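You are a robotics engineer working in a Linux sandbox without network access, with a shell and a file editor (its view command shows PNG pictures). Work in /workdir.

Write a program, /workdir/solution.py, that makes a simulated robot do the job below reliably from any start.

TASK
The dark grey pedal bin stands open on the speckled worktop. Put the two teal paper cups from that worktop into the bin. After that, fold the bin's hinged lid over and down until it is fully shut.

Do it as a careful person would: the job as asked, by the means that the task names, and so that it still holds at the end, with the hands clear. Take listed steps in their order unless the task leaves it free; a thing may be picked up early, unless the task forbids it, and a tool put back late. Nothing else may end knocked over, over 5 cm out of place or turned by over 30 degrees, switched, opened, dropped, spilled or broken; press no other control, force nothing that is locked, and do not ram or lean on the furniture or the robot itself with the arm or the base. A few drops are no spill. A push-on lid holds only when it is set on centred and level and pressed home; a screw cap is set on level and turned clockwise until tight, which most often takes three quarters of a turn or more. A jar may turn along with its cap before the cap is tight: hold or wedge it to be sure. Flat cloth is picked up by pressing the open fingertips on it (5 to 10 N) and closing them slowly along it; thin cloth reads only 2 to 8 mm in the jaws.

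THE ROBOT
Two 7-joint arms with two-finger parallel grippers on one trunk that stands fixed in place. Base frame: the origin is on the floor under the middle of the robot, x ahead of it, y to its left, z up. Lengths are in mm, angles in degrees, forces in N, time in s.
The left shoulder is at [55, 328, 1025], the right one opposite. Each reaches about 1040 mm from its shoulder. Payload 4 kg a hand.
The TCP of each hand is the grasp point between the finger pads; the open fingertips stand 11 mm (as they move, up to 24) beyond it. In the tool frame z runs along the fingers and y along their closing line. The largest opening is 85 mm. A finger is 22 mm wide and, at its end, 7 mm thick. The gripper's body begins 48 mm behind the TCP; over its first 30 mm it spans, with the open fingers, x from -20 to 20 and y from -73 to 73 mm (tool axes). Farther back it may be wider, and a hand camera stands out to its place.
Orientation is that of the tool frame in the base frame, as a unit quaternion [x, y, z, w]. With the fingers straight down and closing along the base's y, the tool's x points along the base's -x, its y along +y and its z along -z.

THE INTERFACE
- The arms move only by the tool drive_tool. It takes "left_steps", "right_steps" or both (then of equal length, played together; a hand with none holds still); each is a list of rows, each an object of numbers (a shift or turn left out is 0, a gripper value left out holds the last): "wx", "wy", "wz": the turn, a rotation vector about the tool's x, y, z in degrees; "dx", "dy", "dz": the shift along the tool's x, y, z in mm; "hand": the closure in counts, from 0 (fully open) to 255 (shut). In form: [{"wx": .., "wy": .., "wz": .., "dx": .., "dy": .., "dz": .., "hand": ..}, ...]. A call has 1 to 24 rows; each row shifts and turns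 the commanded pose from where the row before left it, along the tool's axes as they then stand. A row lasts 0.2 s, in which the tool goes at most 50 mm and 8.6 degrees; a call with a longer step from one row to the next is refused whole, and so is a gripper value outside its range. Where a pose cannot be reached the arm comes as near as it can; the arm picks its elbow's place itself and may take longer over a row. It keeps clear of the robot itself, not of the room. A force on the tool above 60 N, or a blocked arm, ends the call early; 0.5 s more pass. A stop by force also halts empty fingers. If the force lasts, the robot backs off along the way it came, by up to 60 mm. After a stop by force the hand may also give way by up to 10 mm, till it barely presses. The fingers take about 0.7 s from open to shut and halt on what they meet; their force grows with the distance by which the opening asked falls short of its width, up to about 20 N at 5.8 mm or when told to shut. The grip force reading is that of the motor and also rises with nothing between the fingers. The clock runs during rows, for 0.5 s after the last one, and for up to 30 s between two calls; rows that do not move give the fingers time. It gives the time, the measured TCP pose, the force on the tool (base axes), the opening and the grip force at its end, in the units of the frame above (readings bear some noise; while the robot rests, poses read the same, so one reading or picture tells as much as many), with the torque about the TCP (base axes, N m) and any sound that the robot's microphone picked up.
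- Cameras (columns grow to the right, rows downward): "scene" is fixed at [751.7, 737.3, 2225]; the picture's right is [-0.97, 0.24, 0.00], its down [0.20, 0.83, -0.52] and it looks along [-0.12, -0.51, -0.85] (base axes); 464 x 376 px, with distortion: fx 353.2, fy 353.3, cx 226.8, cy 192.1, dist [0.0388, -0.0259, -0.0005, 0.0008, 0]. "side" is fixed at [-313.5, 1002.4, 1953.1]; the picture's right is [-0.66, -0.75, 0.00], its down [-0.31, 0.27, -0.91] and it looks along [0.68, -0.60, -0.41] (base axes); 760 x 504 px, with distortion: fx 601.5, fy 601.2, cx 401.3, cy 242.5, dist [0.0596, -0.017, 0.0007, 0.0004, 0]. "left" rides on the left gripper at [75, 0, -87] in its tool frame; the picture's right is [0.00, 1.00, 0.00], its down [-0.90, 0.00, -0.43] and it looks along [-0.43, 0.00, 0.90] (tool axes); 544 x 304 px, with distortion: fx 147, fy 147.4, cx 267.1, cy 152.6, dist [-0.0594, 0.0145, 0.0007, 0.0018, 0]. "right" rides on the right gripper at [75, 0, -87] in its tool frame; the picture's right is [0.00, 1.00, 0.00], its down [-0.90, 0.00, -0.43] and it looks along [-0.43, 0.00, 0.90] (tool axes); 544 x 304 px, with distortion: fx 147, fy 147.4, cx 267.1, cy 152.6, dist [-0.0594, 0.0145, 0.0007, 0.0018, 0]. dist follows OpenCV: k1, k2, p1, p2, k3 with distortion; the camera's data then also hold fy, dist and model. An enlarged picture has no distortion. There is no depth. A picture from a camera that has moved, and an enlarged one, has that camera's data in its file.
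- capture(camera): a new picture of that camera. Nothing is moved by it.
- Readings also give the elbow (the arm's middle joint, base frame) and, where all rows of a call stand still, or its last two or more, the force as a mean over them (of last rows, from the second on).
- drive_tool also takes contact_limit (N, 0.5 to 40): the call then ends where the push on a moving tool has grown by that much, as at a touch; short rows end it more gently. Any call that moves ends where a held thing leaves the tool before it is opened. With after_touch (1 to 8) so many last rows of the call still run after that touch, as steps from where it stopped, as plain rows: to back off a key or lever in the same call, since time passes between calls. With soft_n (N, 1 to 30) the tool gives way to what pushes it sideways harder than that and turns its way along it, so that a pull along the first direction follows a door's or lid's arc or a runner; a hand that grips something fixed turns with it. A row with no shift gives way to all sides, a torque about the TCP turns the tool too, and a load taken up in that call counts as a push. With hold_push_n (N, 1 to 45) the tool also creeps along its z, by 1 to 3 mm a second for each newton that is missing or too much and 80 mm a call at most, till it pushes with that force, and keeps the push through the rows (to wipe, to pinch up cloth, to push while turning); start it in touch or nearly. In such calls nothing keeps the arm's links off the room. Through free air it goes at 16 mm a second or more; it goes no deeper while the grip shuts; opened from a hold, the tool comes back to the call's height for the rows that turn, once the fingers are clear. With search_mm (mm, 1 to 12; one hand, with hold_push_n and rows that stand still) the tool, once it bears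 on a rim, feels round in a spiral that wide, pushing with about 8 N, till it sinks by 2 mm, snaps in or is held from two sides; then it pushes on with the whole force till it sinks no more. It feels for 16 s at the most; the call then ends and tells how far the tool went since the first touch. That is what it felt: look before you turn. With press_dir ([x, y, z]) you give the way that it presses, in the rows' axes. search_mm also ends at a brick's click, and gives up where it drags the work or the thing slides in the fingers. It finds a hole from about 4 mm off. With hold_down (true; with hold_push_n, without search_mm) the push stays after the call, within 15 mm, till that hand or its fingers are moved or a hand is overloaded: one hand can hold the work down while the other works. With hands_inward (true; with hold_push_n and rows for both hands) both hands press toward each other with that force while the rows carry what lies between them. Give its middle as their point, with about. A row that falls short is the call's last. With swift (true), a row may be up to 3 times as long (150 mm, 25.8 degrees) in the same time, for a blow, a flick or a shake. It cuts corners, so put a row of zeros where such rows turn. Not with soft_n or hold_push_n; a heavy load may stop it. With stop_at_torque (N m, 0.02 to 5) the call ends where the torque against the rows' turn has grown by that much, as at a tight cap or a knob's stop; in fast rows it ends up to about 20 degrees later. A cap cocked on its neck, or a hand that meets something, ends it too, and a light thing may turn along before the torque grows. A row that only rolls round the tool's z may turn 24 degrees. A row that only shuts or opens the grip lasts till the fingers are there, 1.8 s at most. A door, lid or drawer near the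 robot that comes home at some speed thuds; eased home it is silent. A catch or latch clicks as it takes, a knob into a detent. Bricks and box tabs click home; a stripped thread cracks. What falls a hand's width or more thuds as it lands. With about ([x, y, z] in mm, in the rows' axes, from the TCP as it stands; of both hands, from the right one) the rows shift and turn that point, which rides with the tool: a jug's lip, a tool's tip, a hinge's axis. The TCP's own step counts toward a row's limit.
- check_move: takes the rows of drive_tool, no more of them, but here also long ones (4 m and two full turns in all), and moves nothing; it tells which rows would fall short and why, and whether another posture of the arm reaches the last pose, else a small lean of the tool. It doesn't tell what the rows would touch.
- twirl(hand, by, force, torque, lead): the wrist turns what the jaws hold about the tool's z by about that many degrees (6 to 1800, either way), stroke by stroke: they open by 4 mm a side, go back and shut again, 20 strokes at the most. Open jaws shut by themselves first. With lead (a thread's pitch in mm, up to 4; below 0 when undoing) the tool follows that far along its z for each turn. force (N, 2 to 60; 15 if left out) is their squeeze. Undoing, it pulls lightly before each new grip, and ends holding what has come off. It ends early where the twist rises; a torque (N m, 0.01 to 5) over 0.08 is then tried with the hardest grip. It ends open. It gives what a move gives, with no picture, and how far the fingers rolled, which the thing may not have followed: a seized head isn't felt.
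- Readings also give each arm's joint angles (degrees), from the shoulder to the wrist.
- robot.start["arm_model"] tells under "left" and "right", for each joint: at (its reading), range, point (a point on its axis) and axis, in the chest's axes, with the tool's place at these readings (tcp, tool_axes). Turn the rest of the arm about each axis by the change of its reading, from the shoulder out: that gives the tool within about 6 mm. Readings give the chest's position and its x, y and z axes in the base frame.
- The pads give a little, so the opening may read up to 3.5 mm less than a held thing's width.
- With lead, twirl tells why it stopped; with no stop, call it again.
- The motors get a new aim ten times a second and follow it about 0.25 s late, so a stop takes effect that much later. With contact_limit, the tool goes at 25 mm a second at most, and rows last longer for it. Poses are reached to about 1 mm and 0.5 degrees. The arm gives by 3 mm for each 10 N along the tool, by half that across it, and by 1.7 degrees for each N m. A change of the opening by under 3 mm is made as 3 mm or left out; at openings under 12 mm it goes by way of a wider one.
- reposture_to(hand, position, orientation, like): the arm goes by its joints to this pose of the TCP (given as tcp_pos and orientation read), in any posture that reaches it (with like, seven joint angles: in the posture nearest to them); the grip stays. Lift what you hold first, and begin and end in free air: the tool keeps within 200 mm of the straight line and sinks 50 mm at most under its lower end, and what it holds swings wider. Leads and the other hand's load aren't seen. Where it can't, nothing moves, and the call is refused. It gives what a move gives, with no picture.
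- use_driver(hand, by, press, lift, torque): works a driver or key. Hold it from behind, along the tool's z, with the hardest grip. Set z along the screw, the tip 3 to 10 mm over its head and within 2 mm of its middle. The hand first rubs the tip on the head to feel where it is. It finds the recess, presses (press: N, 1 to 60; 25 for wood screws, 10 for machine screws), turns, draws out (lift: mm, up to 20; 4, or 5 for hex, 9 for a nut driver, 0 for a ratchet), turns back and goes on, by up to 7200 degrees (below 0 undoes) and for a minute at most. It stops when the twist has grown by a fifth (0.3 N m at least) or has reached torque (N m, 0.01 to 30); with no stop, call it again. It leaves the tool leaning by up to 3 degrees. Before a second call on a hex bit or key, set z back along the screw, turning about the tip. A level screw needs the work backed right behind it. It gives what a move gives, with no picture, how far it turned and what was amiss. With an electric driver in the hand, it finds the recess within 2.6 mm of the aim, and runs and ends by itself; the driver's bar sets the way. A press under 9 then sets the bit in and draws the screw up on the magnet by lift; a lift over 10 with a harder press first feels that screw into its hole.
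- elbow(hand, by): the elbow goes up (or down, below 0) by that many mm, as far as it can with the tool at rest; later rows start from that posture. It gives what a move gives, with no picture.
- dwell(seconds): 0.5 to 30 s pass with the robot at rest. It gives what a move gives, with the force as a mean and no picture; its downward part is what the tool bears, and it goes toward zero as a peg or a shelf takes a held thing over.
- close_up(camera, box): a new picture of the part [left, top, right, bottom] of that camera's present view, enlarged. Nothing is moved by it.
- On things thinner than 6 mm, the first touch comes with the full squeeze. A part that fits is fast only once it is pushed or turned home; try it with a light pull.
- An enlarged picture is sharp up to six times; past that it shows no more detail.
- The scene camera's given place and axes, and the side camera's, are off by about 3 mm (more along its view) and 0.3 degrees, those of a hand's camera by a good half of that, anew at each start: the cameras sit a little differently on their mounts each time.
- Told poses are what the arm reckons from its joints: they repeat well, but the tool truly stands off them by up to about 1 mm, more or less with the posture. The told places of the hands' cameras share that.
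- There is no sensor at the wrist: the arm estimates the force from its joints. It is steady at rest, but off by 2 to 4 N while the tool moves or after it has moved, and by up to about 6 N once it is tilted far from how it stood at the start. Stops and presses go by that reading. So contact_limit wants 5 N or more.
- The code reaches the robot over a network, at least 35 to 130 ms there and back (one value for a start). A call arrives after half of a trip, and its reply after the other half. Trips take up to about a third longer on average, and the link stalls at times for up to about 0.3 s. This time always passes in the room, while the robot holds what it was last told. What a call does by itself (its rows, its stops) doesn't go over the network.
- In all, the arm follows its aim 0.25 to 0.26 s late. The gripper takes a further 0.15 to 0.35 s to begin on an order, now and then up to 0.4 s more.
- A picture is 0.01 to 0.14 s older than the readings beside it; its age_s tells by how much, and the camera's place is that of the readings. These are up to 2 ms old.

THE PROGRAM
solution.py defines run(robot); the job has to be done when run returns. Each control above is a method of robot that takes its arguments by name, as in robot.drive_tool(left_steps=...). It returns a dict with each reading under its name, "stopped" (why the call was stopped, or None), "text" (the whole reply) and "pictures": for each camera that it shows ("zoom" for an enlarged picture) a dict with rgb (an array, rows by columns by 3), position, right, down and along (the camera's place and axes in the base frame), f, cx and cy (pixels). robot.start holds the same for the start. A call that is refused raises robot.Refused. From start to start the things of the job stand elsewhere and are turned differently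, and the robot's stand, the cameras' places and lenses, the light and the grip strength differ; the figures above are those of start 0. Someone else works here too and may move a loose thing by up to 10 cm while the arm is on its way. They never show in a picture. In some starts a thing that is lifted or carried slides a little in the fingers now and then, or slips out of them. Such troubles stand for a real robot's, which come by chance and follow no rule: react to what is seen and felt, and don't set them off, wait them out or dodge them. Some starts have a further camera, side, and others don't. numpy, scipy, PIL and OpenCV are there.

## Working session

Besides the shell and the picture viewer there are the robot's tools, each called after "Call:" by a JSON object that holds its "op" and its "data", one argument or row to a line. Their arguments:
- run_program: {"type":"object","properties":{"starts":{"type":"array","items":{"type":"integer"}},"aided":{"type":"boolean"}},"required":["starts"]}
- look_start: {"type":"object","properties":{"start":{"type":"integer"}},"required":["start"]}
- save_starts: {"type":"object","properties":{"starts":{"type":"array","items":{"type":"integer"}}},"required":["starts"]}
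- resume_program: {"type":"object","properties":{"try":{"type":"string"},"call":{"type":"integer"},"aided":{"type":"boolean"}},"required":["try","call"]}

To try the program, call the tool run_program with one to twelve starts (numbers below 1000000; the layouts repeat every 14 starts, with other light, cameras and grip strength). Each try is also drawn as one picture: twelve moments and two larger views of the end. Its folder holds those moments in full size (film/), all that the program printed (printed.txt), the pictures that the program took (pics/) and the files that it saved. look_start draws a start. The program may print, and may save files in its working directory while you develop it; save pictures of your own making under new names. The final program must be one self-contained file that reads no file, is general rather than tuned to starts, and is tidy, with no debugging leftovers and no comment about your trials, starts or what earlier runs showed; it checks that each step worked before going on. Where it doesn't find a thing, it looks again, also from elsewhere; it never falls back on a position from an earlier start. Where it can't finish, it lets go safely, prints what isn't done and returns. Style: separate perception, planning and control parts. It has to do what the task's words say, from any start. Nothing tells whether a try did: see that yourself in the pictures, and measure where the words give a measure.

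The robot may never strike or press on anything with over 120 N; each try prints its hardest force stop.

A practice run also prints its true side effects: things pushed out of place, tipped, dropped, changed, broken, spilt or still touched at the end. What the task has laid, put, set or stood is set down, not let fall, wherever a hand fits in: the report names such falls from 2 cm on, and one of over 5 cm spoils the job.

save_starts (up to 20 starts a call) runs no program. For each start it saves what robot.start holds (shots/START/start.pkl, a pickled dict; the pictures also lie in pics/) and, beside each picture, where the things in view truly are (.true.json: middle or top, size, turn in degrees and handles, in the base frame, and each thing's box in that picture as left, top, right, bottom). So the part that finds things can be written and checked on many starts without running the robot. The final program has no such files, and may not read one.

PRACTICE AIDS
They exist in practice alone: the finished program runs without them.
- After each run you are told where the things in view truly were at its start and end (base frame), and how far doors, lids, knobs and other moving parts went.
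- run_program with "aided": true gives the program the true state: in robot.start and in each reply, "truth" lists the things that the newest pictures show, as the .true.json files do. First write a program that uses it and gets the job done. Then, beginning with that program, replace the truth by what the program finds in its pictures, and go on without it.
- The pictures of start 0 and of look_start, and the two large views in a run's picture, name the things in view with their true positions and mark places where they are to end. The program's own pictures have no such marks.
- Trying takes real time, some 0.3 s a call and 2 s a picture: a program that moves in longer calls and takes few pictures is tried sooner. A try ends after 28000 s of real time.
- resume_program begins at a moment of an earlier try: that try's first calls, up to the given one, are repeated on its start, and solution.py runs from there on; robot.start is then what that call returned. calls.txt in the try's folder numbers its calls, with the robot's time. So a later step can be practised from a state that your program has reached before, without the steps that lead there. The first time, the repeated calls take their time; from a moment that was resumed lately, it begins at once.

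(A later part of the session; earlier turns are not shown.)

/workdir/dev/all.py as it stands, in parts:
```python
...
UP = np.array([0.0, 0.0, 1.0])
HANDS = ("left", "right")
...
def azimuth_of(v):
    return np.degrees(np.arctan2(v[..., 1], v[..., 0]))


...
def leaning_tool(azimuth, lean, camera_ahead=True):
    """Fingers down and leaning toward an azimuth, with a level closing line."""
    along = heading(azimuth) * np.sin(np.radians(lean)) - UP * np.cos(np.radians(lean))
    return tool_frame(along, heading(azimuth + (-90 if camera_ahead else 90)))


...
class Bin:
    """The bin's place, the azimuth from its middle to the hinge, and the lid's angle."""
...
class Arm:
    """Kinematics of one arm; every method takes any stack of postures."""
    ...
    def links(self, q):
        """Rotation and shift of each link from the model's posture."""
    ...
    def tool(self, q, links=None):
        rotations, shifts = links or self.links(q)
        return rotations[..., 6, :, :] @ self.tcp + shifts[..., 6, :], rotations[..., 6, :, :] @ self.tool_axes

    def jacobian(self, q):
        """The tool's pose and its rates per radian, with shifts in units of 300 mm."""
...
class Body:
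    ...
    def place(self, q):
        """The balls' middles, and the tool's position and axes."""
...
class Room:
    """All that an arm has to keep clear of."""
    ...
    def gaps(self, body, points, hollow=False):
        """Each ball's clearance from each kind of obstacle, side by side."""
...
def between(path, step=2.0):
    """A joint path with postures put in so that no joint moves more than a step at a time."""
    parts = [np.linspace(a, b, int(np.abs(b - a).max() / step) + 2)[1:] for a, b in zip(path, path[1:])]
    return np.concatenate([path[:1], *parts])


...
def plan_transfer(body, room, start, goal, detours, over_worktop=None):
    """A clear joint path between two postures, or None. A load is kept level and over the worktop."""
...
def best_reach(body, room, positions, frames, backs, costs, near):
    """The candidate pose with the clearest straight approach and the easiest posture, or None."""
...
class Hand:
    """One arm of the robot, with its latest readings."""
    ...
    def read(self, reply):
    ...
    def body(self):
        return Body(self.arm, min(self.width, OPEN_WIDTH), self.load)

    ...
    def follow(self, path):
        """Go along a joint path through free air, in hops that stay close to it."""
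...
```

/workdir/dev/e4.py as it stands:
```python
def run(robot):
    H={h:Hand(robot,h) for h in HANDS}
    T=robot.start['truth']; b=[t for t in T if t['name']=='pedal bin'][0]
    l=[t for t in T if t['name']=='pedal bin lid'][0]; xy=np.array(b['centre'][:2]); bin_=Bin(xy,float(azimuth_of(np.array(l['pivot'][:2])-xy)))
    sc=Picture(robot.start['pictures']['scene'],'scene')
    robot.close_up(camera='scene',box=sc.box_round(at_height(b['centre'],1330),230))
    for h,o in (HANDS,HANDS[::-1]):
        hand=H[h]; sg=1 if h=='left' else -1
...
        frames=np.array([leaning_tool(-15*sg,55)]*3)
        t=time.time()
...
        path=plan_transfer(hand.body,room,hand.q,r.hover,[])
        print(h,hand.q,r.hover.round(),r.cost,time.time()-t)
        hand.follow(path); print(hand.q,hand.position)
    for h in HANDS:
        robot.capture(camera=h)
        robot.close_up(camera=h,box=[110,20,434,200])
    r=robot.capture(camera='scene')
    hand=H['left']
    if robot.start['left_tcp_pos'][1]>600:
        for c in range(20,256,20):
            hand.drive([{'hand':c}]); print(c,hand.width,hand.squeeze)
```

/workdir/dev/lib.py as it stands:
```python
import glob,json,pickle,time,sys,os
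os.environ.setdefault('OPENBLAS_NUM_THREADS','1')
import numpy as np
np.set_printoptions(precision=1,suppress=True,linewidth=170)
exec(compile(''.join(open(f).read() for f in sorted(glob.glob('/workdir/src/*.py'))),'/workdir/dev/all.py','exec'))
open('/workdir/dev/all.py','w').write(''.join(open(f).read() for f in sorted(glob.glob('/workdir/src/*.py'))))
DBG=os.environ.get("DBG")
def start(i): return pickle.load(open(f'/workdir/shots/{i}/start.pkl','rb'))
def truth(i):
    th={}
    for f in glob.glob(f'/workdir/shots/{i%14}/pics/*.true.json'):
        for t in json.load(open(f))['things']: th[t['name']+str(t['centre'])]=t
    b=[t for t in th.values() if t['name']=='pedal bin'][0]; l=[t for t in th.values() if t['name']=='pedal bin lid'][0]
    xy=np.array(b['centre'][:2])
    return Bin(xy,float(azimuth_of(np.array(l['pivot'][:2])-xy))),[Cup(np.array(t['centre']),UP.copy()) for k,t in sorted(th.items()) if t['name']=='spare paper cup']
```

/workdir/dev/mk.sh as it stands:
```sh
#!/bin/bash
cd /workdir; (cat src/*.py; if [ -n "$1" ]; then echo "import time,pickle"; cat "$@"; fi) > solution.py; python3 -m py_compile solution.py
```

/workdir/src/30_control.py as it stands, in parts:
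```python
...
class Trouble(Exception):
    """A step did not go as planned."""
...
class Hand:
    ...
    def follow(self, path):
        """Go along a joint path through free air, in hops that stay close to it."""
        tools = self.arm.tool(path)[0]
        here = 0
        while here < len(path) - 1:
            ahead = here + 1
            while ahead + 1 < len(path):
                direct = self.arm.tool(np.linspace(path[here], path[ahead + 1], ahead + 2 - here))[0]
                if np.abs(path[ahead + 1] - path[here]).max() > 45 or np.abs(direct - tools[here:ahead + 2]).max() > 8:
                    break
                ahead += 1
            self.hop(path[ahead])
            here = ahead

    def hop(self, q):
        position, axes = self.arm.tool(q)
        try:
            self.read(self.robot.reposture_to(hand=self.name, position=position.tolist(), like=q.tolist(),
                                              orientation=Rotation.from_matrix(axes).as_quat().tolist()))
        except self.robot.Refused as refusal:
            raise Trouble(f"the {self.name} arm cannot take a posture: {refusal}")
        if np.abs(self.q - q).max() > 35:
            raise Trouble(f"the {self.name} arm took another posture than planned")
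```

Call:
{"op": "run_program", "data": {
  "starts": [1,2,4,9,12,13],
  "aided": true
}}

```text
start 1: the program ran to its end; ended at 22 s after 14 calls; force stops 0; side effects: none; picture: runs/008_start1/film.png
truly, at the start (base frame, mm): spare paper cup middle [925.0, 264.0, 949.0], turned -137.0 degrees; pedal bin middle [659.0, -89.0, 1082.0], turned -138.0 degrees; spare paper cup middle [846.0, 177.0, 949.0], turned -5.0 degrees; pedal bin lid middle [759.0, -198.0, 1384.0], turned to 94.0 degrees (shut 0.0, open 94.0); pedal middle [558.0, 22.0, 949.0], turned to -0.0 degrees (shut 0.0, open 6.0)
truly, at the end (base frame, mm): spare paper cup middle [925.0, 264.0, 949.0], turned -137.0 degrees; pedal bin middle [659.0, -89.0, 1082.0], turned -138.0 degrees; spare paper cup middle [846.0, 177.0, 949.0], turned -5.0 degrees; pedal bin lid middle [759.0, -198.0, 1384.0], turned to 94.0 degrees (shut 0.0, open 94.0)
truly, parts that move: pedal bin lid turns from 0 (shut) to 94 (open) degrees: 94 at the start, 94 to 94 on the way, 94 at the end; pedal turns from 0 (shut) to 6 (open) degrees: -0 at the start, -0 to -0 on the way, -0 at the end
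left [109.1 -33.2  66.5  92.8  30.7 100.2 139.5] [ 73. -36.  23.  80.  39.  80. -20.] 8.517131332270962 0.15926432609558105
[ 68.9 -34.7  24.   80.2  36.   78.6 -17. ] [ 409.5  340.2 1400.1]
right [116.8 -42.   60.   92.8  37.4 107.3 128. ] [ 73. -36.  23.  81.  39.  80. -19.] 8.33158370007913 0.11610198020935059
[ 69.4 -34.9  24.   80.3  36.3  78.6 -17.1] [ 410.3 -340.  1400.3]

start 2: the program crashed; ended at 22 s after 9 calls; force stops 0; side effects: none; picture: runs/008_start2/film.png
truly, at the start (base frame, mm): spare paper cup middle [599.0, 459.0, 949.0], turned 108.0 degrees; pedal bin middle [630.0, -126.0, 1082.0], turned 0.0 degrees; spare paper cup middle [945.0, 206.0, 949.0], turned -52.0 degrees; pedal bin lid middle [631.0, 22.0, 1384.0], turned to 94.0 degrees (shut 0.0, open 94.0); pedal middle [629.0, -276.0, 949.0], turned to -0.0 degrees (shut 0.0, open 6.0)
truly, at the end (base frame, mm): spare paper cup middle [599.0, 459.0, 949.0], turned 108.0 degrees; pedal bin middle [630.0, -126.0, 1082.0], turned 0.0 degrees; spare paper cup middle [945.0, 206.0, 949.0], turned -52.0 degrees; pedal bin lid middle [631.0, 22.0, 1384.0], turned to 94.0 degrees (shut 0.0, open 94.0)
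truly, parts that move: pedal bin lid turns from 0 (shut) to 94 (open) degrees: 94 at the start, 94 to 94 on the way, 94 at the end; pedal turns from 0 (shut) to 6 (open) degrees: -0 at the start, -0 to -0 on the way, -0 at the end; top right studio unit drawer slides from 0 (shut) to 475 (open) mm: 0 at the start, 0 to 0 on the way, 0 at the end
left [ -70.4    4.7  -27.6   86.7    2.1   89.  -137.2] [-103.   35. -153.   79.   41.   80.  -19.] 10.935773320466561 0.29915952682495117
[-102.8   35.7 -152.8   79.5   41.9   79.5  -19.4] [ 409.6  340.4 1400. ]
right [-109.6  -22.   -76.3   89.9  -21.4   95.1 -147.4] [-104.   35. -152.   79.   41.   79.  -18.] 10.767392279462593 0.2299518585205078
Traceback (most recent call last):
  File "solution.py", line 899, in run
    hand.follow(path); print(hand.q,hand.position)
    ~~~~~~~~~~~^^^^^^
  File "solution.py", line 870, in follow
    self.hop(path[ahead])
    ~~~~~~~~^^^^^^^^^^^^^
  File "solution.py", line 881, in hop
    raise Trouble(f"the {self.name} arm took another posture than planned")
<run_path>.Trouble: the right arm took another posture than planned

start 4: the program ran to its end; ended at 22 s after 14 calls; force stops 0; side effects: none; picture: runs/008_start4/film.png
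truly, at the start (base frame, mm): spare paper cup middle [921.0, -83.0, 949.0], turned 142.0 degrees; pedal bin middle [583.0, -263.0, 1082.0], turned -50.0 degrees; spare paper cup middle [867.0, 64.0, 949.0], turned -146.0 degrees; pedal bin lid middle [696.0, -168.0, 1384.0], turned to 94.0 degrees (shut 0.0, open 94.0); pedal middle [468.0, -360.0, 949.0], turned to -0.0 degrees (shut 0.0, open 6.0)
truly, at the end (base frame, mm): spare paper cup middle [921.0, -83.0, 949.0], turned 142.0 degrees; pedal bin middle [583.0, -263.0, 1082.0], turned -50.0 degrees; spare paper cup middle [867.0, 64.0, 949.0], turned -146.0 degrees; pedal bin lid middle [696.0, -168.0, 1384.0], turned to 94.0 degrees (shut 0.0, open 94.0)
truly, parts that move: pedal bin lid turns from 0 (shut) to 94 (open) degrees: 94 at the start, 94 to 94 on the way, 94 at the end; pedal turns from 0 (shut) to 6 (open) degrees: -0 at the start, -0 to -0 on the way, -0 at the end
left [109.  -33.2  66.6  92.8  30.7 100.1 139.5] [ 73. -36.  23.  81.  39.  80. -19.] 8.516286895323772 0.1550297737121582
[ 68.9 -34.8  23.8  80.6  36.4  78.2 -17.4] [ 410.2  340.  1400. ]
right [116.8 -42.1  60.   92.8  37.4 107.2 128.2] [ 72. -36.  23.  81.  39.  80. -19.] 8.339209646950964 0.13624334335327148
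[ 68.8 -34.9  23.6  80.9  36.5  78.1 -17.6] [ 409.6 -339.8 1399.8]

start 9: the program crashed; ended at 20 s after 8 calls; force stops 0; side effects: none; picture: runs/008_start9/film.png
truly, at the start (base frame, mm): spare paper cup middle [649.0, 667.0, 949.0], turned -117.0 degrees; pedal bin middle [680.0, 130.0, 1082.0], turned -11.0 degrees; spare paper cup middle [653.0, 433.0, 949.0], turned 78.0 degrees; pedal bin lid middle [707.0, 275.0, 1384.0], turned to 94.0 degrees (shut 0.0, open 94.0)
truly, at the end (base frame, mm): spare paper cup middle [649.0, 667.0, 949.0], turned -117.0 degrees; pedal bin middle [680.0, 130.0, 1082.0], turned -11.0 degrees; spare paper cup middle [653.0, 433.0, 949.0], turned 78.0 degrees; pedal bin lid middle [707.0, 275.0, 1384.0], turned to 94.0 degrees (shut 0.0, open 94.0)
truly, parts that move: pedal bin lid turns from 0 (shut) to 94 (open) degrees: 94 at the start, 94 to 94 on the way, 94 at the end; pedal turns from 0 (shut) to 6 (open) degrees: -0 at the start, -0 to -0 on the way, -0 at the end
left [ -91.9    5.   -29.5   86.6    2.5   89.  -117.5] [-103.   35. -152.   79.   41.   79.  -19.] 9.62607591447008 0.3089413642883301
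[-103.4   35.1 -152.4   78.9   41.    79.6  -18.5] [ 410.   339.7 1400.3]
right [-109.7  -22.   -76.3   89.8  -21.5   95.1 -147.6] [-104.   35. -152.   79.   41.   79.  -18.] 10.776725740328521 0.18613576889038086
Traceback (most recent call last):
  File "solution.py", line 899, in run
    hand.follow(path); print(hand.q,hand.position)
    ~~~~~~~~~~~^^^^^^
  File "solution.py", line 870, in follow
    self.hop(path[ahead])
    ~~~~~~~~^^^^^^^^^^^^^
  File "solution.py", line 881, in hop
    raise Trouble(f"the {self.name} arm took another posture than planned")
<run_path>.Trouble: the right arm took another posture than planned

start 12: the program crashed; ended at 23 s after 10 calls; force stops 0; side effects: none; picture: runs/008_start12/film.png
truly, at the start (base frame, mm): spare paper cup middle [452.0, 155.0, 949.0], turned 89.0 degrees; pedal bin middle [604.0, -316.0, 1082.0], turned -91.0 degrees; spare paper cup middle [563.0, 59.0, 949.0], turned -117.0 degrees; pedal bin lid middle [752.0, -320.0, 1384.0], turned to 94.0 degrees (shut 0.0, open 94.0); pedal middle [454.0, -312.0, 949.0], turned to -0.0 degrees (shut 0.0, open 6.0)
truly, at the end (base frame, mm): spare paper cup middle [452.0, 155.0, 949.0], turned 89.0 degrees; pedal bin middle [604.0, -316.0, 1082.0], turned -91.0 degrees; spare paper cup middle [563.0, 59.0, 949.0], turned -117.0 degrees; pedal bin lid middle [752.0, -320.0, 1384.0], turned to 94.0 degrees (shut 0.0, open 94.0)
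truly, parts that move: pedal bin lid turns from 0 (shut) to 94 (open) degrees: 94 at the start, 94 to 94 on the way, 94 at the end; pedal turns from 0 (shut) to 6 (open) degrees: -0 at the start, -0 to -0 on the way, -0 at the end; top right studio unit drawer slides from 0 (shut) to 475 (open) mm: 0 at the start, 0 to 0 on the way, 0 at the end
left [-106.6  -14.6  -83.4   89.8  -14.7   91.9 -157. ] [-103.   35. -152.   79.   41.   79.  -19.] 10.234696938954949 0.2648017406463623
[-103.1   35.4 -152.4   79.2   41.3   79.4  -18.9] [ 410.2  339.7 1400.1]
right [-109.8  -22.   -76.3   89.9  -21.5   95.2 -147.6] [-104.   35. -152.   79.   41.   79.  -18.] 10.787461984046491 0.12764668464660645
Traceback (most recent call last):
  File "solution.py", line 899, in run
    hand.follow(path); print(hand.q,hand.position)
    ~~~~~~~~~~~^^^^^^
  File "solution.py", line 870, in follow
    self.hop(path[ahead])
    ~~~~~~~~^^^^^^^^^^^^^
  File "solution.py", line 881, in hop
    raise Trouble(f"the {self.name} arm took another posture than planned")
<run_path>.Trouble: the right arm took another posture than planned

start 13: the program crashed; ended at 24 s after 10 calls; force stops 0; side effects: none; picture: runs/008_start13/film.png
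truly, at the start (base frame, mm): spare paper cup middle [535.0, -212.0, 949.0], turned 61.0 degrees; pedal bin middle [610.0, -542.0, 1082.0], turned 144.0 degrees; spare paper cup middle [828.0, -46.0, 949.0], turned 143.0 degrees; pedal bin lid middle [524.0, -662.0, 1384.0], turned to 94.0 degrees (shut 0.0, open 94.0); pedal middle [697.0, -420.0, 949.0], turned to -0.0 degrees (shut 0.0, open 6.0)
truly, at the end (base frame, mm): spare paper cup middle [535.0, -212.0, 949.0], turned 61.0 degrees; pedal bin middle [610.0, -542.0, 1082.0], turned 144.0 degrees; spare paper cup middle [828.0, -46.0, 949.0], turned 143.0 degrees; pedal bin lid middle [524.0, -662.0, 1384.0], turned to 94.0 degrees (shut 0.0, open 94.0)
truly, parts that move: pedal bin lid turns from 0 (shut) to 94 (open) degrees: 94 at the start, 94 to 94 on the way, 94 at the end; pedal turns from 0 (shut) to 6 (open) degrees: -0 at the start, -0 to -0 on the way, -0 at the end
left [-106.6  -14.6  -83.4   89.7  -14.6   91.9 -157.1] [-103.   35. -152.   79.   41.   79.  -19.] 10.229941391949021 0.22736048698425293
[-102.7   35.5 -152.3   79.1   41.3   79.6  -18.6] [ 410.1  339.9 1399.8]
right [-109.7  -22.   -76.3   89.9  -21.5   95.2 -147.6] [-104.   35. -152.   79.   41.   79.  -19.] 10.782433775553967 0.14980316162109375
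Traceback (most recent call last):
  File "solution.py", line 899, in run
    hand.follow(path); print(hand.q,hand.position)
    ~~~~~~~~~~~^^^^^^
  File "solution.py", line 870, in follow
    self.hop(path[ahead])
    ~~~~~~~~^^^^^^^^^^^^^
  File "solution.py", line 881, in hop
    raise Trouble(f"the {self.name} arm took another posture than planned")
<run_path>.Trouble: the right arm took another posture than planned
```

```bash
cd /workdir && cat runs/008_start12/calls.txt | cut -c1-420; cat runs/008_start9/calls.txt | cut -c1-420; ls runs/008_start12 runs/008_start12/film
```

```text
1 0.1 s close_up
2 1.9 s reposture_to
3 3.8 s reposture_to
4 6.5 s reposture_to
5 9.3 s reposture_to
6 11.0 s reposture_to
7 13.2 s reposture_to
8 15.1 s reposture_to
9 17.8 s reposture_to
10 22.7 s reposture_to
1 0.1 s close_up
2 3.1 s reposture_to
3 6.0 s reposture_to
4 8.3 s reposture_to
5 10.8 s reposture_to
6 13.1 s reposture_to
7 15.8 s reposture_to
8 20.2 s reposture_to
runs/008_start12:
calls.txt
film
film.png
pics
printed.txt
solution.py

runs/008_start12/film:
00_0s.png
01_0s.png
02_7s.png
03_7s.png
04_7s.png
05_13s.png
06_13s.png
07_23s.png
08_23s.png
09_23s.png
10_23s.png
11_23s.png
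```

View /workdir/runs/008_start12/film.png

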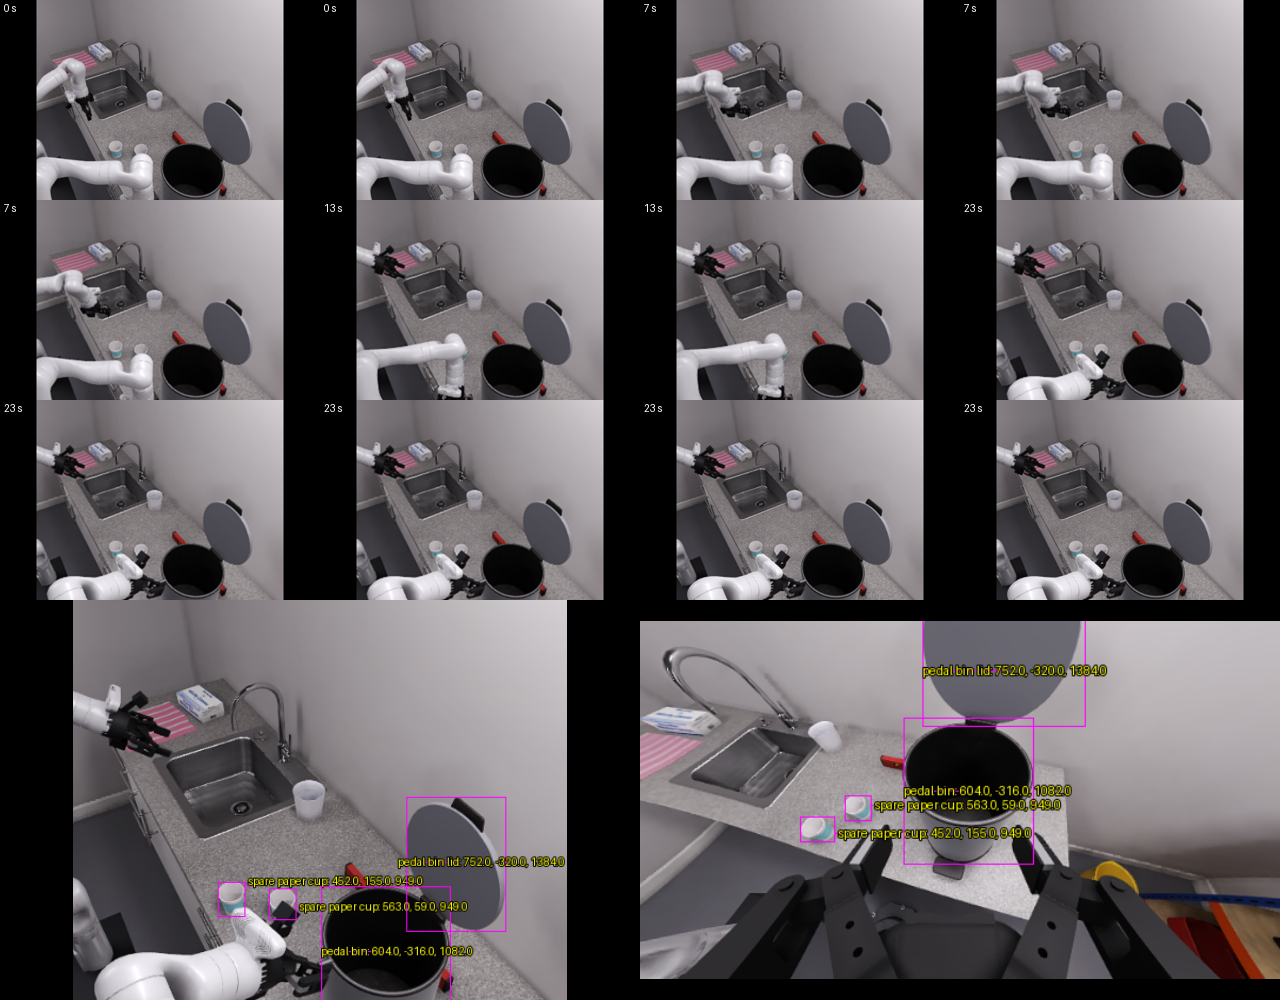

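```bash
cd /workdir && cat > dev/e5.py <<'E'
np.set_printoptions(precision=0,suppress=True,linewidth=170)
def run(robot):
    H={h:Hand(robot,h) for h in HANDS}
    def hop(hand,q):
        position, axes = hand.arm.tool(q); q0=hand.q
        try:
            r=robot.reposture_to(hand=hand.name, position=position.tolist(), like=q.tolist(),orientation=Rotation.from_matrix(axes).as_quat().tolist())
            hand.read(r); print(hand.name,q,'->',hand.q-q,position,r['clock'])
        except robot.Refused as e: print(hand.name,q,'refused',e)
        return r
    for h in HANDS:
        hand=H[h]; q0=hand.q.copy(); goal=np.array([-104.,35,-152,79,41,79,-18])
        for f in np.linspace(0,1,9)[1:]:
            r=hop(hand,q0+(goal-q0)*f)
        print(r['text'][:600])
        hop(hand,q0); hop(hand,goal)
        hop(hand,np.array([-150.,-35,-30,80,-40,80,20]))
        hop(hand,np.array([-100.,-30,-20,80,-55,100,50]))
        hop(hand,np.array([-130.,-30,-40,75,-30,85,20]))
        hop(hand,q0)
E
dev/mk.sh dev/e5.py
```

```text
(no output)
```

Call:
{"op": "run_program", "data": {
  "starts": [8],
  "aided": true
}}

```text
start 8: the program ran to its end; ended at 97 s after 28 calls; force stops 0; side effects: none; picture: runs/009_start8/film.png
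truly, at the start (base frame, mm): spare paper cup middle [838.0, 302.0, 949.0], turned -82.0 degrees; pedal bin middle [671.0, -275.0, 1082.0], turned -168.0 degrees; spare paper cup middle [665.0, 345.0, 949.0], turned 158.0 degrees; pedal bin lid middle [702.0, -420.0, 1384.0], turned to 94.0 degrees (shut 0.0, open 94.0); pedal middle [640.0, -128.0, 949.0], turned to -0.0 degrees (shut 0.0, open 6.0)
truly, at the end (base frame, mm): spare paper cup middle [838.0, 302.0, 949.0], turned -82.0 degrees; pedal bin middle [671.0, -275.0, 1082.0], turned -168.0 degrees; spare paper cup middle [665.0, 345.0, 949.0], turned 158.0 degrees; pedal bin lid middle [702.0, -420.0, 1384.0], turned to 94.0 degrees (shut 0.0, open 94.0); pedal middle [640.0, -128.0, 949.0], turned to -0.0 degrees (shut 0.0, open 6.0)
truly, parts that move: pedal bin lid turns from 0 (shut) to 94 (open) degrees: 94 at the start, 94 to 94 on the way, 94 at the end; pedal turns from 0 (shut) to 6 (open) degrees: -0 at the start, -0 to -0 on the way, -0 at the end
   20.] -> [ 5.  2. -1.  0.  5. -3. -3.] [ 198.  678. 1374.] 34.7
left [-100.  -30.  -20.   80.  -55.  100.   50.] -> [ 6.  1.  0. -0.  4. -3. -3.] [ 386.  396. 1369.] 37.8
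left [-130.  -30.  -40.   75.  -30.   85.   20.] -> [ 4.  2. -1.  0.  4. -2. -3.] [ 316.  604. 1341.] 40.1
left [-107.  -15.  -83.   90.  -15.   92. -157.] -> [-0. -2.  3.  0. -2.  1.  3.] [ 373.  335. 1129.] 49.4
right [-109.  -15.  -86.   88.  -14.   93. -131.] -> [ 0. -2.  3.  0. -2.  1.  3.] [ 373. -339. 1133.] 51.2
right [-108.   -8.  -95.   87.   -6.   91. -115.] -> [ 2. -3.  6.  0. -3.  0.  3.] [ 379. -340. 1143.] 52.8
right [-108.   -1. -105.   86.    2.   89.  -99.] -> [ 7.  0.  6.  0.  0. -0. -0.] [ 390. -340. 1160.] 54.2
right [-107.    6. -114.   84.   10.   87.  -83.] -> [ 5.  1.  3. -0.  2.  0. -2.] [ 404. -337. 1186.] 55.7
right [-106.   14. -124.   83.   18.   85.  -67.] -> [ 4.  1.  1. -0.  2.  1. -2.] [ 417. -333. 1223.] 57.3
right [-105.   21. -133.   82.   25.   83.  -50.] -> [ 2.  1.  1. -0.  2.  1. -1.] [ 426. -330. 1272.] 58.9
right [-105.   28. -143.   80.   33.   81.  -34.] -> [ 1.  0. -0. -0.  1.  1. -1.] [ 425. -332. 1332.] 60.5
right [-104.   35. -152.   79.   41.   79.  -18.] -> [ 1.  0. -0.  0.  1.  0. -1.] [ 412. -344. 1401.] 62.1
clock: 62.1
left_tcp_pos: [373.0, 334.8, 1129.5]
left_orientation: [0.0, 1.0, 0.0, 0.001]
left_ft_force: [-0.1, 0.0, 0.5]
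left_ft_torque: [-0.09, 0.05, 0.07]
left_gripper_width: 85.1
left_grasp_force: 0.1
left_joint angles: [-106.7, -16.9, -80.5, 90.0, -16.7, 92.6, -154.2]
left_elbow: [87.0, 204.0, 1426.1]
right_tcp_pos: [412.1, -344.0, 1401.0]
right_orientation: [0.879, 0.113, 0.459, -0.055]
right_ft_force: [0.5, 1.5, 0.3]
right_ft_torque: [-0.18, 0.03, -0.33]
right_gripper_width: 85.1
right_grasp_force: 0.1
right_joint angles: [-103.3, 35.3, -152.2, 79.0, 41.7, 79.4, -18.6]
right_elbow: [-12
right [-110.  -22.  -76.   90.  -22.   95. -148.] -> [ 0.  1. -1.  0.  1. -0. -1.] [ 374. -336. 1130.] 69.5
right [-104.   35. -152.   79.   41.   79.  -18.] -> [ 1.  0. -0.  0.  1.  0. -1.] [ 412. -344. 1401.] 76.8
right [-150.  -35.  -30.   80.  -40.   80.   20.] -> [ 5.  2. -1.  0.  4. -3. -3.] [ 198. -678. 1374.] 82.9
right [-100.  -30.  -20.   80.  -55.  100.   50.] -> [ 6.  1.  0.  0.  4. -3. -3.] [ 386. -397. 1369.] 85.9
right [-130.  -30.  -40.   75.  -30.   85.   20.] -> [ 4.  2. -1.  0.  4. -2. -3.] [ 316. -605. 1341.] 88.3
right [-110.  -22.  -76.   90.  -22.   95. -148.] -> [ 0.  0. -0. -0.  0.  0. -0.] [ 374. -336. 1130.] 97.3
```

```bash
cd /workdir/dev && cat > t_s.py <<'E'
from lib import *
s=start(12); b,cups=truth(12)
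class R:
    start=s
class H2(Hand):
    def hop(self,q): print('hop',q.round(),self.arm.tool(q)[0])
s.setdefault('stopped',None)
H={h:H2(R,h) for h in HANDS}
for h,o in (HANDS,HANDS[::-1]):
    hand=H[h]; sg=1 if h=='left' else -1
    room=Room(b,other_arm=(H[o].body.place(H[o].q)[0],H[o].body.radii))
    frames=np.array([leaning_tool(-15*sg,55)]*3)
    r=best_reach(hand.body,room,np.array([[410,340.*sg,1400],[410,420.*sg,1400],[380,500.*sg,1400]]),frames,0*UP,[0,10,20],hand.q)
    path=plan_transfer(hand.body,room,hand.q,r.hover,[])
    hand.follow(path); hand.q=path[-1]
E
python3 t_s.py; cd ..; head -20 runs/009_start8/printed.txt | cut -c1-200
```

```text
hop [-106.  -26. -100.   88.   -7.   90. -139.] [ 385.8  266.4 1086.8]
hop [-106.  -24. -113.   87.   -0.   89. -121.] [ 393.   234.1 1083.1]
hop [-105.   -2. -130.   84.   17.   85.  -79.] [ 418.4  230.  1183.8]
hop [-104.   24. -146.   81.   34.   81.  -37.] [ 423.   288.3 1333.4]
hop [-103.   35. -152.   79.   41.   79.  -19.] [ 410.  340. 1400.]
hop [-109.  -29.  -99.   90.  -10.   94. -125.] [ 362.5 -272.  1072.6]
hop [-108.  -21. -117.   88.    1.   92. -103.] [ 370.2 -242.6 1086.4]
hop [-106.   10. -137.   83.   22.   85.  -58.] [ 410.7 -259.5 1231.7]
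hop [-104.   35. -152.   79.   41.   79.  -18.] [ 410. -340. 1400.]
left [-106.   -8.  -92.   88.   -8.   90. -140.] -> [ 1. -3.  5.  0. -3.  1.  3.] [ 378.  337. 1136.] 1.8
left [-106.   -2. -101.   87.   -1.   89. -122.] -> [ 4. -1.  6.  0. -2.  0.  2.] [ 387.  337. 1150.] 3.4
left [-106.    4. -109.   86.    6.   87. -105.] -> [ 5.  1.  4. -0.  1.  0. -1.] [ 398.  335. 1170.] 4.9
left [-105.   10. -118.   84.   13.   85.  -88.] -> [ 4.  1.  2. -0.  1.  1. -2.] [ 411.  332. 1198.] 6.5
left [-105.   16. -126.   83.   20.   84.  -70.] -> [ 3.  1.  1.  0.  2.  1. -2.] [ 422.  329. 1236.] 8.2
left [-105.   23. -135.   82.   27.   82.  -53.] -> [ 2.  1.  0.  0.  1.  0. -1.] [ 427.  328. 1283.] 9.9
left [-104.   29. -143.   80.   34.   81.  -35.] -> [ 1.  0.  0. -0.  1.  1. -1.] [ 425.  332. 1339.] 11.5
left [-104.   35. -152.   79.   41.   79.  -18.] -> [ 0.  0. -0.  0.  1.  0. -0.] [ 412.  343. 1401.] 13.2
clock: 13.2
left_tcp_pos: [412.5, 342.8, 1401.3]
left_orientation: [0.879, -0.113, 0.46, 0.054]
left_ft_force: [-1.9, 1.4, 0.2]
left_ft_torque: [-0.06, -0.18, -0.28]
left_gripper_width: 85.1
left_grasp_force: 0.1
left_joint angles: [-103.6, 35.1, -152.3, 79.1, 41.6, 79.2, -18.5]
left_elbow: [-13.0, 558.8, 1370.9]
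right_tcp_pos: [373.9, -335.0, 1129.4]
right_orientation: [-0.001, 1.0, 0.0, 0.001]
right_ft_force: [0.8, -1.3, 0.4]
```

```bash
cd /workdir && cat > dev/e5.py <<'E'
np.set_printoptions(precision=1,suppress=True,linewidth=170)
def run(robot):
    H={h:Hand(robot,h) for h in HANDS}
    def hop(hand,q):
        position, axes = hand.arm.tool(q); q0=hand.q
        try:
            r=robot.reposture_to(hand=hand.name, position=position.tolist(), like=q.tolist(),orientation=Rotation.from_matrix(axes).as_quat().tolist())
            hand.read(r); print(hand.name,q,'->',hand.q-q,position,r['clock'])
        except robot.Refused as e: print(hand.name,q,'refused',e)
    Hand.hop=hop
    T=robot.start['truth']; b=[t for t in T if t['name']=='pedal bin'][0]
    l=[t for t in T if t['name']=='pedal bin lid'][0]; xy=np.array(b['centre'][:2]); bin_=Bin(xy,float(azimuth_of(np.array(l['pivot'][:2])-xy)))
    for h,o in (HANDS,HANDS[::-1]):
        hand=H[h]; sg=1 if h=='left' else -1
        room=Room(bin_,other_arm=(H[o].body.place(H[o].q)[0],H[o].body.radii))
        frames=np.array([leaning_tool(-15*sg,55)]*3)
        r=best_reach(hand.body,room,np.array([[410,340.*sg,1400],[410,420.*sg,1400],[380,500.*sg,1400]]),frames,0*UP,[0,10,20],hand.q)
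        path=plan_transfer(hand.body,room,hand.q,r.hover,[])
        hand.follow(path)
    hop(hand,path[-1]); hop(hand,path[-3]); hop(hand,path[-2]); hop(hand,path[-1]); hop(hand,path[-1].round())
E
dev/mk.sh dev/e5.py
```

```text
(no output)
```

Call:
{"op": "run_program", "data": {
  "starts": [12],
  "aided": true
}}

```text
start 12: the program ran to its end; ended at 30 s after 14 calls; force stops 0; side effects: none; picture: runs/010_start12/film.png
truly, at the start (base frame, mm): spare paper cup middle [452.0, 155.0, 949.0], turned 89.0 degrees; pedal bin middle [604.0, -316.0, 1082.0], turned -91.0 degrees; spare paper cup middle [563.0, 59.0, 949.0], turned -117.0 degrees; pedal bin lid middle [752.0, -320.0, 1384.0], turned to 94.0 degrees (shut 0.0, open 94.0); pedal middle [454.0, -312.0, 949.0], turned to -0.0 degrees (shut 0.0, open 6.0)
truly, at the end (base frame, mm): spare paper cup middle [452.0, 155.0, 949.0], turned 89.0 degrees; pedal bin middle [604.0, -316.0, 1082.0], turned -91.0 degrees; spare paper cup middle [563.0, 59.0, 949.0], turned -117.0 degrees; pedal bin lid middle [752.0, -320.0, 1384.0], turned to 94.0 degrees (shut 0.0, open 94.0)
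truly, parts that move: pedal bin lid turns from 0 (shut) to 94 (open) degrees: 94 at the start, 94 to 94 on the way, 94 at the end; pedal turns from 0 (shut) to 6 (open) degrees: -0 at the start, -0 to -0 on the way, -0 at the end; top right studio unit drawer slides from 0 (shut) to 475 (open) mm: 0 at the start, 0 to 0 on the way, 0 at the end
left [-106.2  -26.1 -100.2   88.4   -7.4   90.3 -138.9] -> [ 0.1  0.1 -0.3  0.1  0.2 -0.3 -0.4] [ 385.8  266.4 1086.8] 1.8
left [-105.8  -24.2 -112.6   87.    -0.2   88.6 -120.9] -> [ 2.2 -2.6  5.6 -0.2 -2.8  0.4  3.5] [ 393.   234.1 1083.1] 3.7
left [-104.8   -1.6 -130.4   83.8   16.8   84.8  -78.7] -> [ 8.3 -0.8  9.2 -0.4 -1.1  0.1  0.9] [ 418.4  230.  1183.8] 6.4
left [-103.9   24.2 -145.8   80.6   33.7   80.9  -36.6] -> [ 3.   0.6  0.6 -0.3  1.8  1.2 -1.6] [ 423.   288.3 1333.4] 9.2
left [-103.5   35.3 -152.4   79.2   41.    79.3  -18.5] -> [ 0.7  0.2  0.1 -0.2  0.2  0.4  0. ] [ 410.  340. 1400.] 10.9
right [-109.2  -29.4  -98.9   89.8   -9.9   94.3 -125.2] -> [ 0.8 -2.3  3.6  0.1 -2.   0.5  2.9] [ 362.5 -272.  1072.6] 13.0
right [-108.5  -20.7 -116.5   88.1    1.    91.8 -102.9] -> [ 3.2 -2.4  6.7  0.  -2.9  0.   3.7] [ 370.2 -242.6 1086.4] 15.0
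right [-106.2    9.8 -136.9   83.5   22.4   85.4  -58. ] -> [ 6.8  0.8  4.4 -0.2  1.9  0.7 -1.8] [ 410.7 -259.5 1231.7] 17.7
right [-103.5   35.3 -152.4   79.2   40.9   79.2  -18.5] -> [-57.8 -12.2  -3.    0.2 -51.3  -9.   41. ] [ 410. -340. 1400.] 22.6
right [-103.5   35.3 -152.4   79.2   40.9   79.2  -18.5] -> [ 0.2  0.1 -0.   0.   0.2  0.1  0.1] [ 410. -340. 1400.] 25.9
right [-104.3   28.1 -147.9   80.4   35.6   81.   -29.8] -> [ 1.   0.2  0.1  0.1  0.9  0.3 -0.9] [ 416.5 -307.7 1350.9] 27.3
right [-103.9   31.7 -150.2   79.8   38.3   80.1  -24.1] -> [ 1.5  0.4  0.1 -0.   1.1  0.7 -0.8] [ 414.  -322.7 1375.6] 28.4
right [-103.5   35.3 -152.4   79.2   40.9   79.2  -18.5] -> [ 0.1 -0.  -0.1  0.   0.4  0.2 -0.3] [ 410. -340. 1400.] 29.4
right [-104.   35. -152.   79.   41.   79.  -18.] -> [ 0.5  0.3 -0.3  0.5  0.8 -0.1 -0.8] [ 412.6 -343.5 1400.7] 30.2
```

```bash
cd /workdir && cat > dev/e5.py <<'E'
np.set_printoptions(precision=0,suppress=True,linewidth=170)
def run(robot):
    H={h:Hand(robot,h) for h in HANDS}
    T=robot.start['truth']; b=[t for t in T if t['name']=='pedal bin'][0]
    l=[t for t in T if t['name']=='pedal bin lid'][0]; xy=np.array(b['centre'][:2]); bin_=Bin(xy,float(azimuth_of(np.array(l['pivot'][:2])-xy)))
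    rng=np.random.default_rng(1); log=[]
    hand=H['left']; o=H['right']
    room=Room(bin_,other_arm=(o.body.place(o.q)[0],o.body.radii))
    def ok(q0,q):
        p=between(np.array([q0,q]),4); P,pos,ax=hand.body.place(p)
        return room.gaps(hand.body,P)[-1].min()>30 and room.gaps(hand.body,P).min()>10 and P[...,0].max()<850 and pos[-1,2]>1150 and pos[:,2].min()>1080 and pos[-1,0]>350 and -50<pos[-1,1]<500 and ax[-1,2,2]<-0.3 and (q>hand.arm.low+15).all() and (q<hand.arm.high-15).all() and P[-1,4,2]>1250 and q[3]>25
    for k in range(200):
        s=(10,20,30,45)[k%4]
        for _ in range(3000):
            d=rng.uniform(-1,1,7); q=hand.q+s*d/np.abs(d).max()
            if ok(hand.q,q): break
        else: print('stuck',k); continue
        position, axes = hand.arm.tool(q); q0=hand.q
        try:
            r=robot.reposture_to(hand=hand.name, position=position.tolist(), like=q.tolist(),orientation=Rotation.from_matrix(axes).as_quat().tolist())
            hand.read(r); log.append((s,q0,q,hand.q))
            if np.abs(hand.q-q).max()>14: print(k,s,q0,q,hand.q-q)
        except robot.Refused as e: print(k,s,q0,q,'refused',str(e)[:150])
    pickle.dump(log,open('hops.pkl','wb'))
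E
dev/mk.sh dev/e5.py
```

```text
(no output)
```

Call:
{"op": "run_program", "data": {
  "starts": [13,6],
  "aided": true
}}

```text
start 13: the program ran to its end; ended at 450 s after 200 calls; force stops 0; side effects: none; picture: runs/011_start13/film.png
truly, at the start (base frame, mm): spare paper cup middle [535.0, -212.0, 949.0], turned 61.0 degrees; pedal bin middle [610.0, -542.0, 1082.0], turned 144.0 degrees; spare paper cup middle [828.0, -46.0, 949.0], turned 143.0 degrees; pedal bin lid middle [524.0, -662.0, 1384.0], turned to 94.0 degrees (shut 0.0, open 94.0); pedal middle [697.0, -420.0, 949.0], turned to -0.0 degrees (shut 0.0, open 6.0)
truly, at the end (base frame, mm): spare paper cup middle [535.0, -212.0, 949.0], turned 61.0 degrees; pedal bin middle [610.0, -542.0, 1082.0], turned 144.0 degrees; spare paper cup middle [828.0, -46.0, 949.0], turned 143.0 degrees; pedal bin lid middle [524.0, -662.0, 1384.0], turned to 94.0 degrees (shut 0.0, open 94.0); pedal middle [697.0, -420.0, 949.0], turned to -0.0 degrees (shut 0.0, open 6.0)
truly, parts that move: pedal bin lid turns from 0 (shut) to 94 (open) degrees: 94 at the start, 94 to 94 on the way, 94 at the end; pedal turns from 0 (shut) to 6 (open) degrees: -0 at the start, -0 to -0 on the way, -0 at the end; top right studio unit drawer slides from 0 (shut) to 475 (open) mm: 0 at the start, 0 to 0 on the way, 0 at the end; tap spout turns from 0 (shut) to 60 (open) degrees: 0 at the start, 0 to 0 on the way, 0 at the end; tap lever turns from 0 (shut) to 40 (open) degrees: 0 at the start, 0 to 0 on the way, 0 at the end
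61 20 [-94. -15. -98.  47. -31.  76. -45.] [-109.  -35.  -78.   27.  -50.   74.  -27.] [ -0.   4. -21.   0.  21.  -4.  -4.]
114 30 [-110.  -27.  -34.   40.  -46.   94.  -68.] [-140.  -51.  -16.   53.  -73.   95.  -64.] [ 16.   7. -24.  -1.  33. -15. -10.]
126 30 [-120.   39. -123.  116.   28.   27.   -4.] [-117.   54. -148.  106.   57.   57.    4.] [-12.  -5.   5.  -0. -16. -11.  14.]

start 6: the program ran to its end; ended at 448 s after 200 calls; force stops 0; side effects: none; picture: runs/011_start6/film.png
truly, at the start (base frame, mm): spare paper cup middle [711.0, -107.0, 949.0], turned -144.0 degrees; pedal bin middle [624.0, -573.0, 1082.0], turned -38.0 degrees; spare paper cup middle [760.0, -286.0, 949.0], turned 79.0 degrees; pedal bin lid middle [715.0, -456.0, 1384.0], turned to 94.0 degrees (shut 0.0, open 94.0); pedal middle [531.0, -691.0, 949.0], turned to -0.0 degrees (shut 0.0, open 6.0)
truly, at the end (base frame, mm): spare paper cup middle [711.0, -107.0, 949.0], turned -144.0 degrees; pedal bin middle [624.0, -573.0, 1082.0], turned -38.0 degrees; spare paper cup middle [760.0, -286.0, 949.0], turned 79.0 degrees; pedal bin lid middle [715.0, -456.0, 1384.0], turned to 94.0 degrees (shut 0.0, open 94.0); pedal middle [531.0, -691.0, 949.0], turned to -0.0 degrees (shut 0.0, open 6.0)
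truly, parts that move: pedal bin lid turns from 0 (shut) to 94 (open) degrees: 94 at the start, 94 to 94 on the way, 94 at the end; pedal turns from 0 (shut) to 6 (open) degrees: -0 at the start, -0 to -0 on the way, -0 at the end
31 45 [ 51.   8.  94.  53. -32.  96.  39.] [ 49.  51. 118.  49. -26.  79.  84.] [-10. -24. -78.  -1.  72.   5. -33.]
147 45 [-66.   2. -45. 111.  82. -16.  97.] [-28.  -1. -26.  96.  37.  25. 115.] [-28.   1. -28.  -1.   0.  -0.   0.]
```

```bash
cd /workdir/dev && cat > t_s.py <<'E'
from lib import *
s=start(13); arm=Arm(s,'left')
L=[x for f in glob.glob('../runs/011_start*/hops.pkl') for x in pickle.load(open(f,'rb'))]
def elbow(q):
    r,sh=arm.links(q); return r[2]@arm.points[3]+sh[2]
for S in (10,20,30,45):
    d=np.array([np.linalg.norm(elbow(q)-elbow(g)) for s_,q0,q,g in L if s_==S]); print(S,len(d),np.percentile(d,[50,75,90,97,100]))
# what predicts the null-space drift
X=[];Y=[]
for s_,q0,q,g in L:
    n=np.linalg.svd(arm.jacobian(q)[2])[2][-1]
    d=(g-q)@n
    if abs(d)<20: X.append([(q0-q)@n,-(q)@n,-(q/(arm.high-arm.low)*350)@n]+list(n*q)); Y.append(d)
    if np.linalg.norm(elbow(q)-elbow(g))>40: print(s_,q0.round(),q.round(),(g-q).round(),elbow(q),elbow(g))
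X=np.array(X);Y=np.array(Y)
for cols in ([0],[1],[0,1],list(range(3,10)),[0]+list(range(3,10))):
    c=np.linalg.lstsq(X[:,cols],Y,rcond=None)[0]; print(cols,np.round(c*100,1),Y.std(),(Y-X[:,cols]@c).std())
E
python3 t_s.py
```

```text
10 100 [ 2.9  5.2  9.2 11.  45. ]
20 100 [ 3.   7.5 12.1 15.5 31.6]
30 100 [  3.7   7.7  11.6  17.7 100.9]
45 100 [  3.8   6.4  10.4  12.5 180.3]
45 [ 51.   8.  94.  53. -32.  96.  39.] [ 49.  51. 118.  49. -26.  79.  84.] [-10. -24. -78.  -1.  72.   5. -33.] [ 286.8   90.3 1286.3] [ 215.4  212.6 1397.9]
10 [-120.   48. -113.  100.    7.   58.  -94.] [-111.   56. -123.  100.   11.   50. -101.] [ -4.  -5.   5.  -0. -12.  -0.  11.] [ -77.7  645.7 1267.1] [ -90.1  614.3 1296.8]
30 [-110.  -27.  -34.   40.  -46.   94.  -68.] [-140.  -51.  -16.   53.  -73.   95.  -64.] [ 16.   7. -24.  -1.  33. -15. -10.] [ 305.3  113.8 1289.7] [ 216.9   82.4 1326.7]
30 [-120.   39. -123.  116.   28.   27.   -4.] [-117.   54. -148.  106.   57.   57.    4.] [-12.  -5.   5.  -0. -16. -11.  14.] [-111.6  623.1 1273.8] [-152.8  560.9 1305.4]
[0] [8.9] 4.586345710230688 4.151195228258028
[1] [4.1] 4.586345710230688 3.477836906463218
[0, 1] [5.8 3.7] 4.586345710230688 3.2484074849849858
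[3, 4, 5, 6, 7, 8, 9] [ -4.   -8.5  -3.8 -88.2  -3.7  -2.4  -5. ] 4.586345710230688 3.404762572683354
[0, 3, 4, 5, 6, 7, 8, 9] [  5.7  -3.9  -6.8  -3.3 -64.4  -3.5  -1.   -4.8] 4.586345710230688 3.1846266724022723
```

```bash
cd /workdir && python3 - <<'E'
s=open('src/30_control.py').read()
a=s.index("    def hop(self, q):")
s=s[:a]+'''    def hop(self, q):
        """Take a nearby posture by the joints; the robot may choose another, so ask again then."""
        position, axes = self.arm.tool(q)
        for _ in range(3):
            try:
                self.read(self.robot.reposture_to(hand=self.name, position=position.tolist(), like=q.tolist(),
                                                  orientation=Rotation.from_matrix(axes).as_quat().tolist()))
            except self.robot.Refused as refusal:
                raise Trouble(f"the {self.name} arm cannot take a posture: {refusal}")
            planned, taken = self.body.place(np.array([q, self.q]))[0]
            if np.abs(taken - planned).max() < 30 and np.abs(self.q - q).max() < 40:
                return
        raise Trouble(f"the {self.name} arm took another posture than planned")
'''
s=s.replace("max() > 45 or","max() > 28 or")
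open('src/30_control.py','w').write(s)
s=open('dev/e4.py').read()
s=s.replace("        print(h,hand.q,r.hover.round(),r.cost,time.time()-t)\n","").replace("; print(hand.q,hand.position)","")
s=s.replace("if robot.start['left_tcp_pos'][1]>600:","if robot.start['left_tcp_pos'][1]>600:")
open('dev/e4.py','w').write(s)
E
dev/mk.sh dev/e4.py
```

```text
(no output)
```

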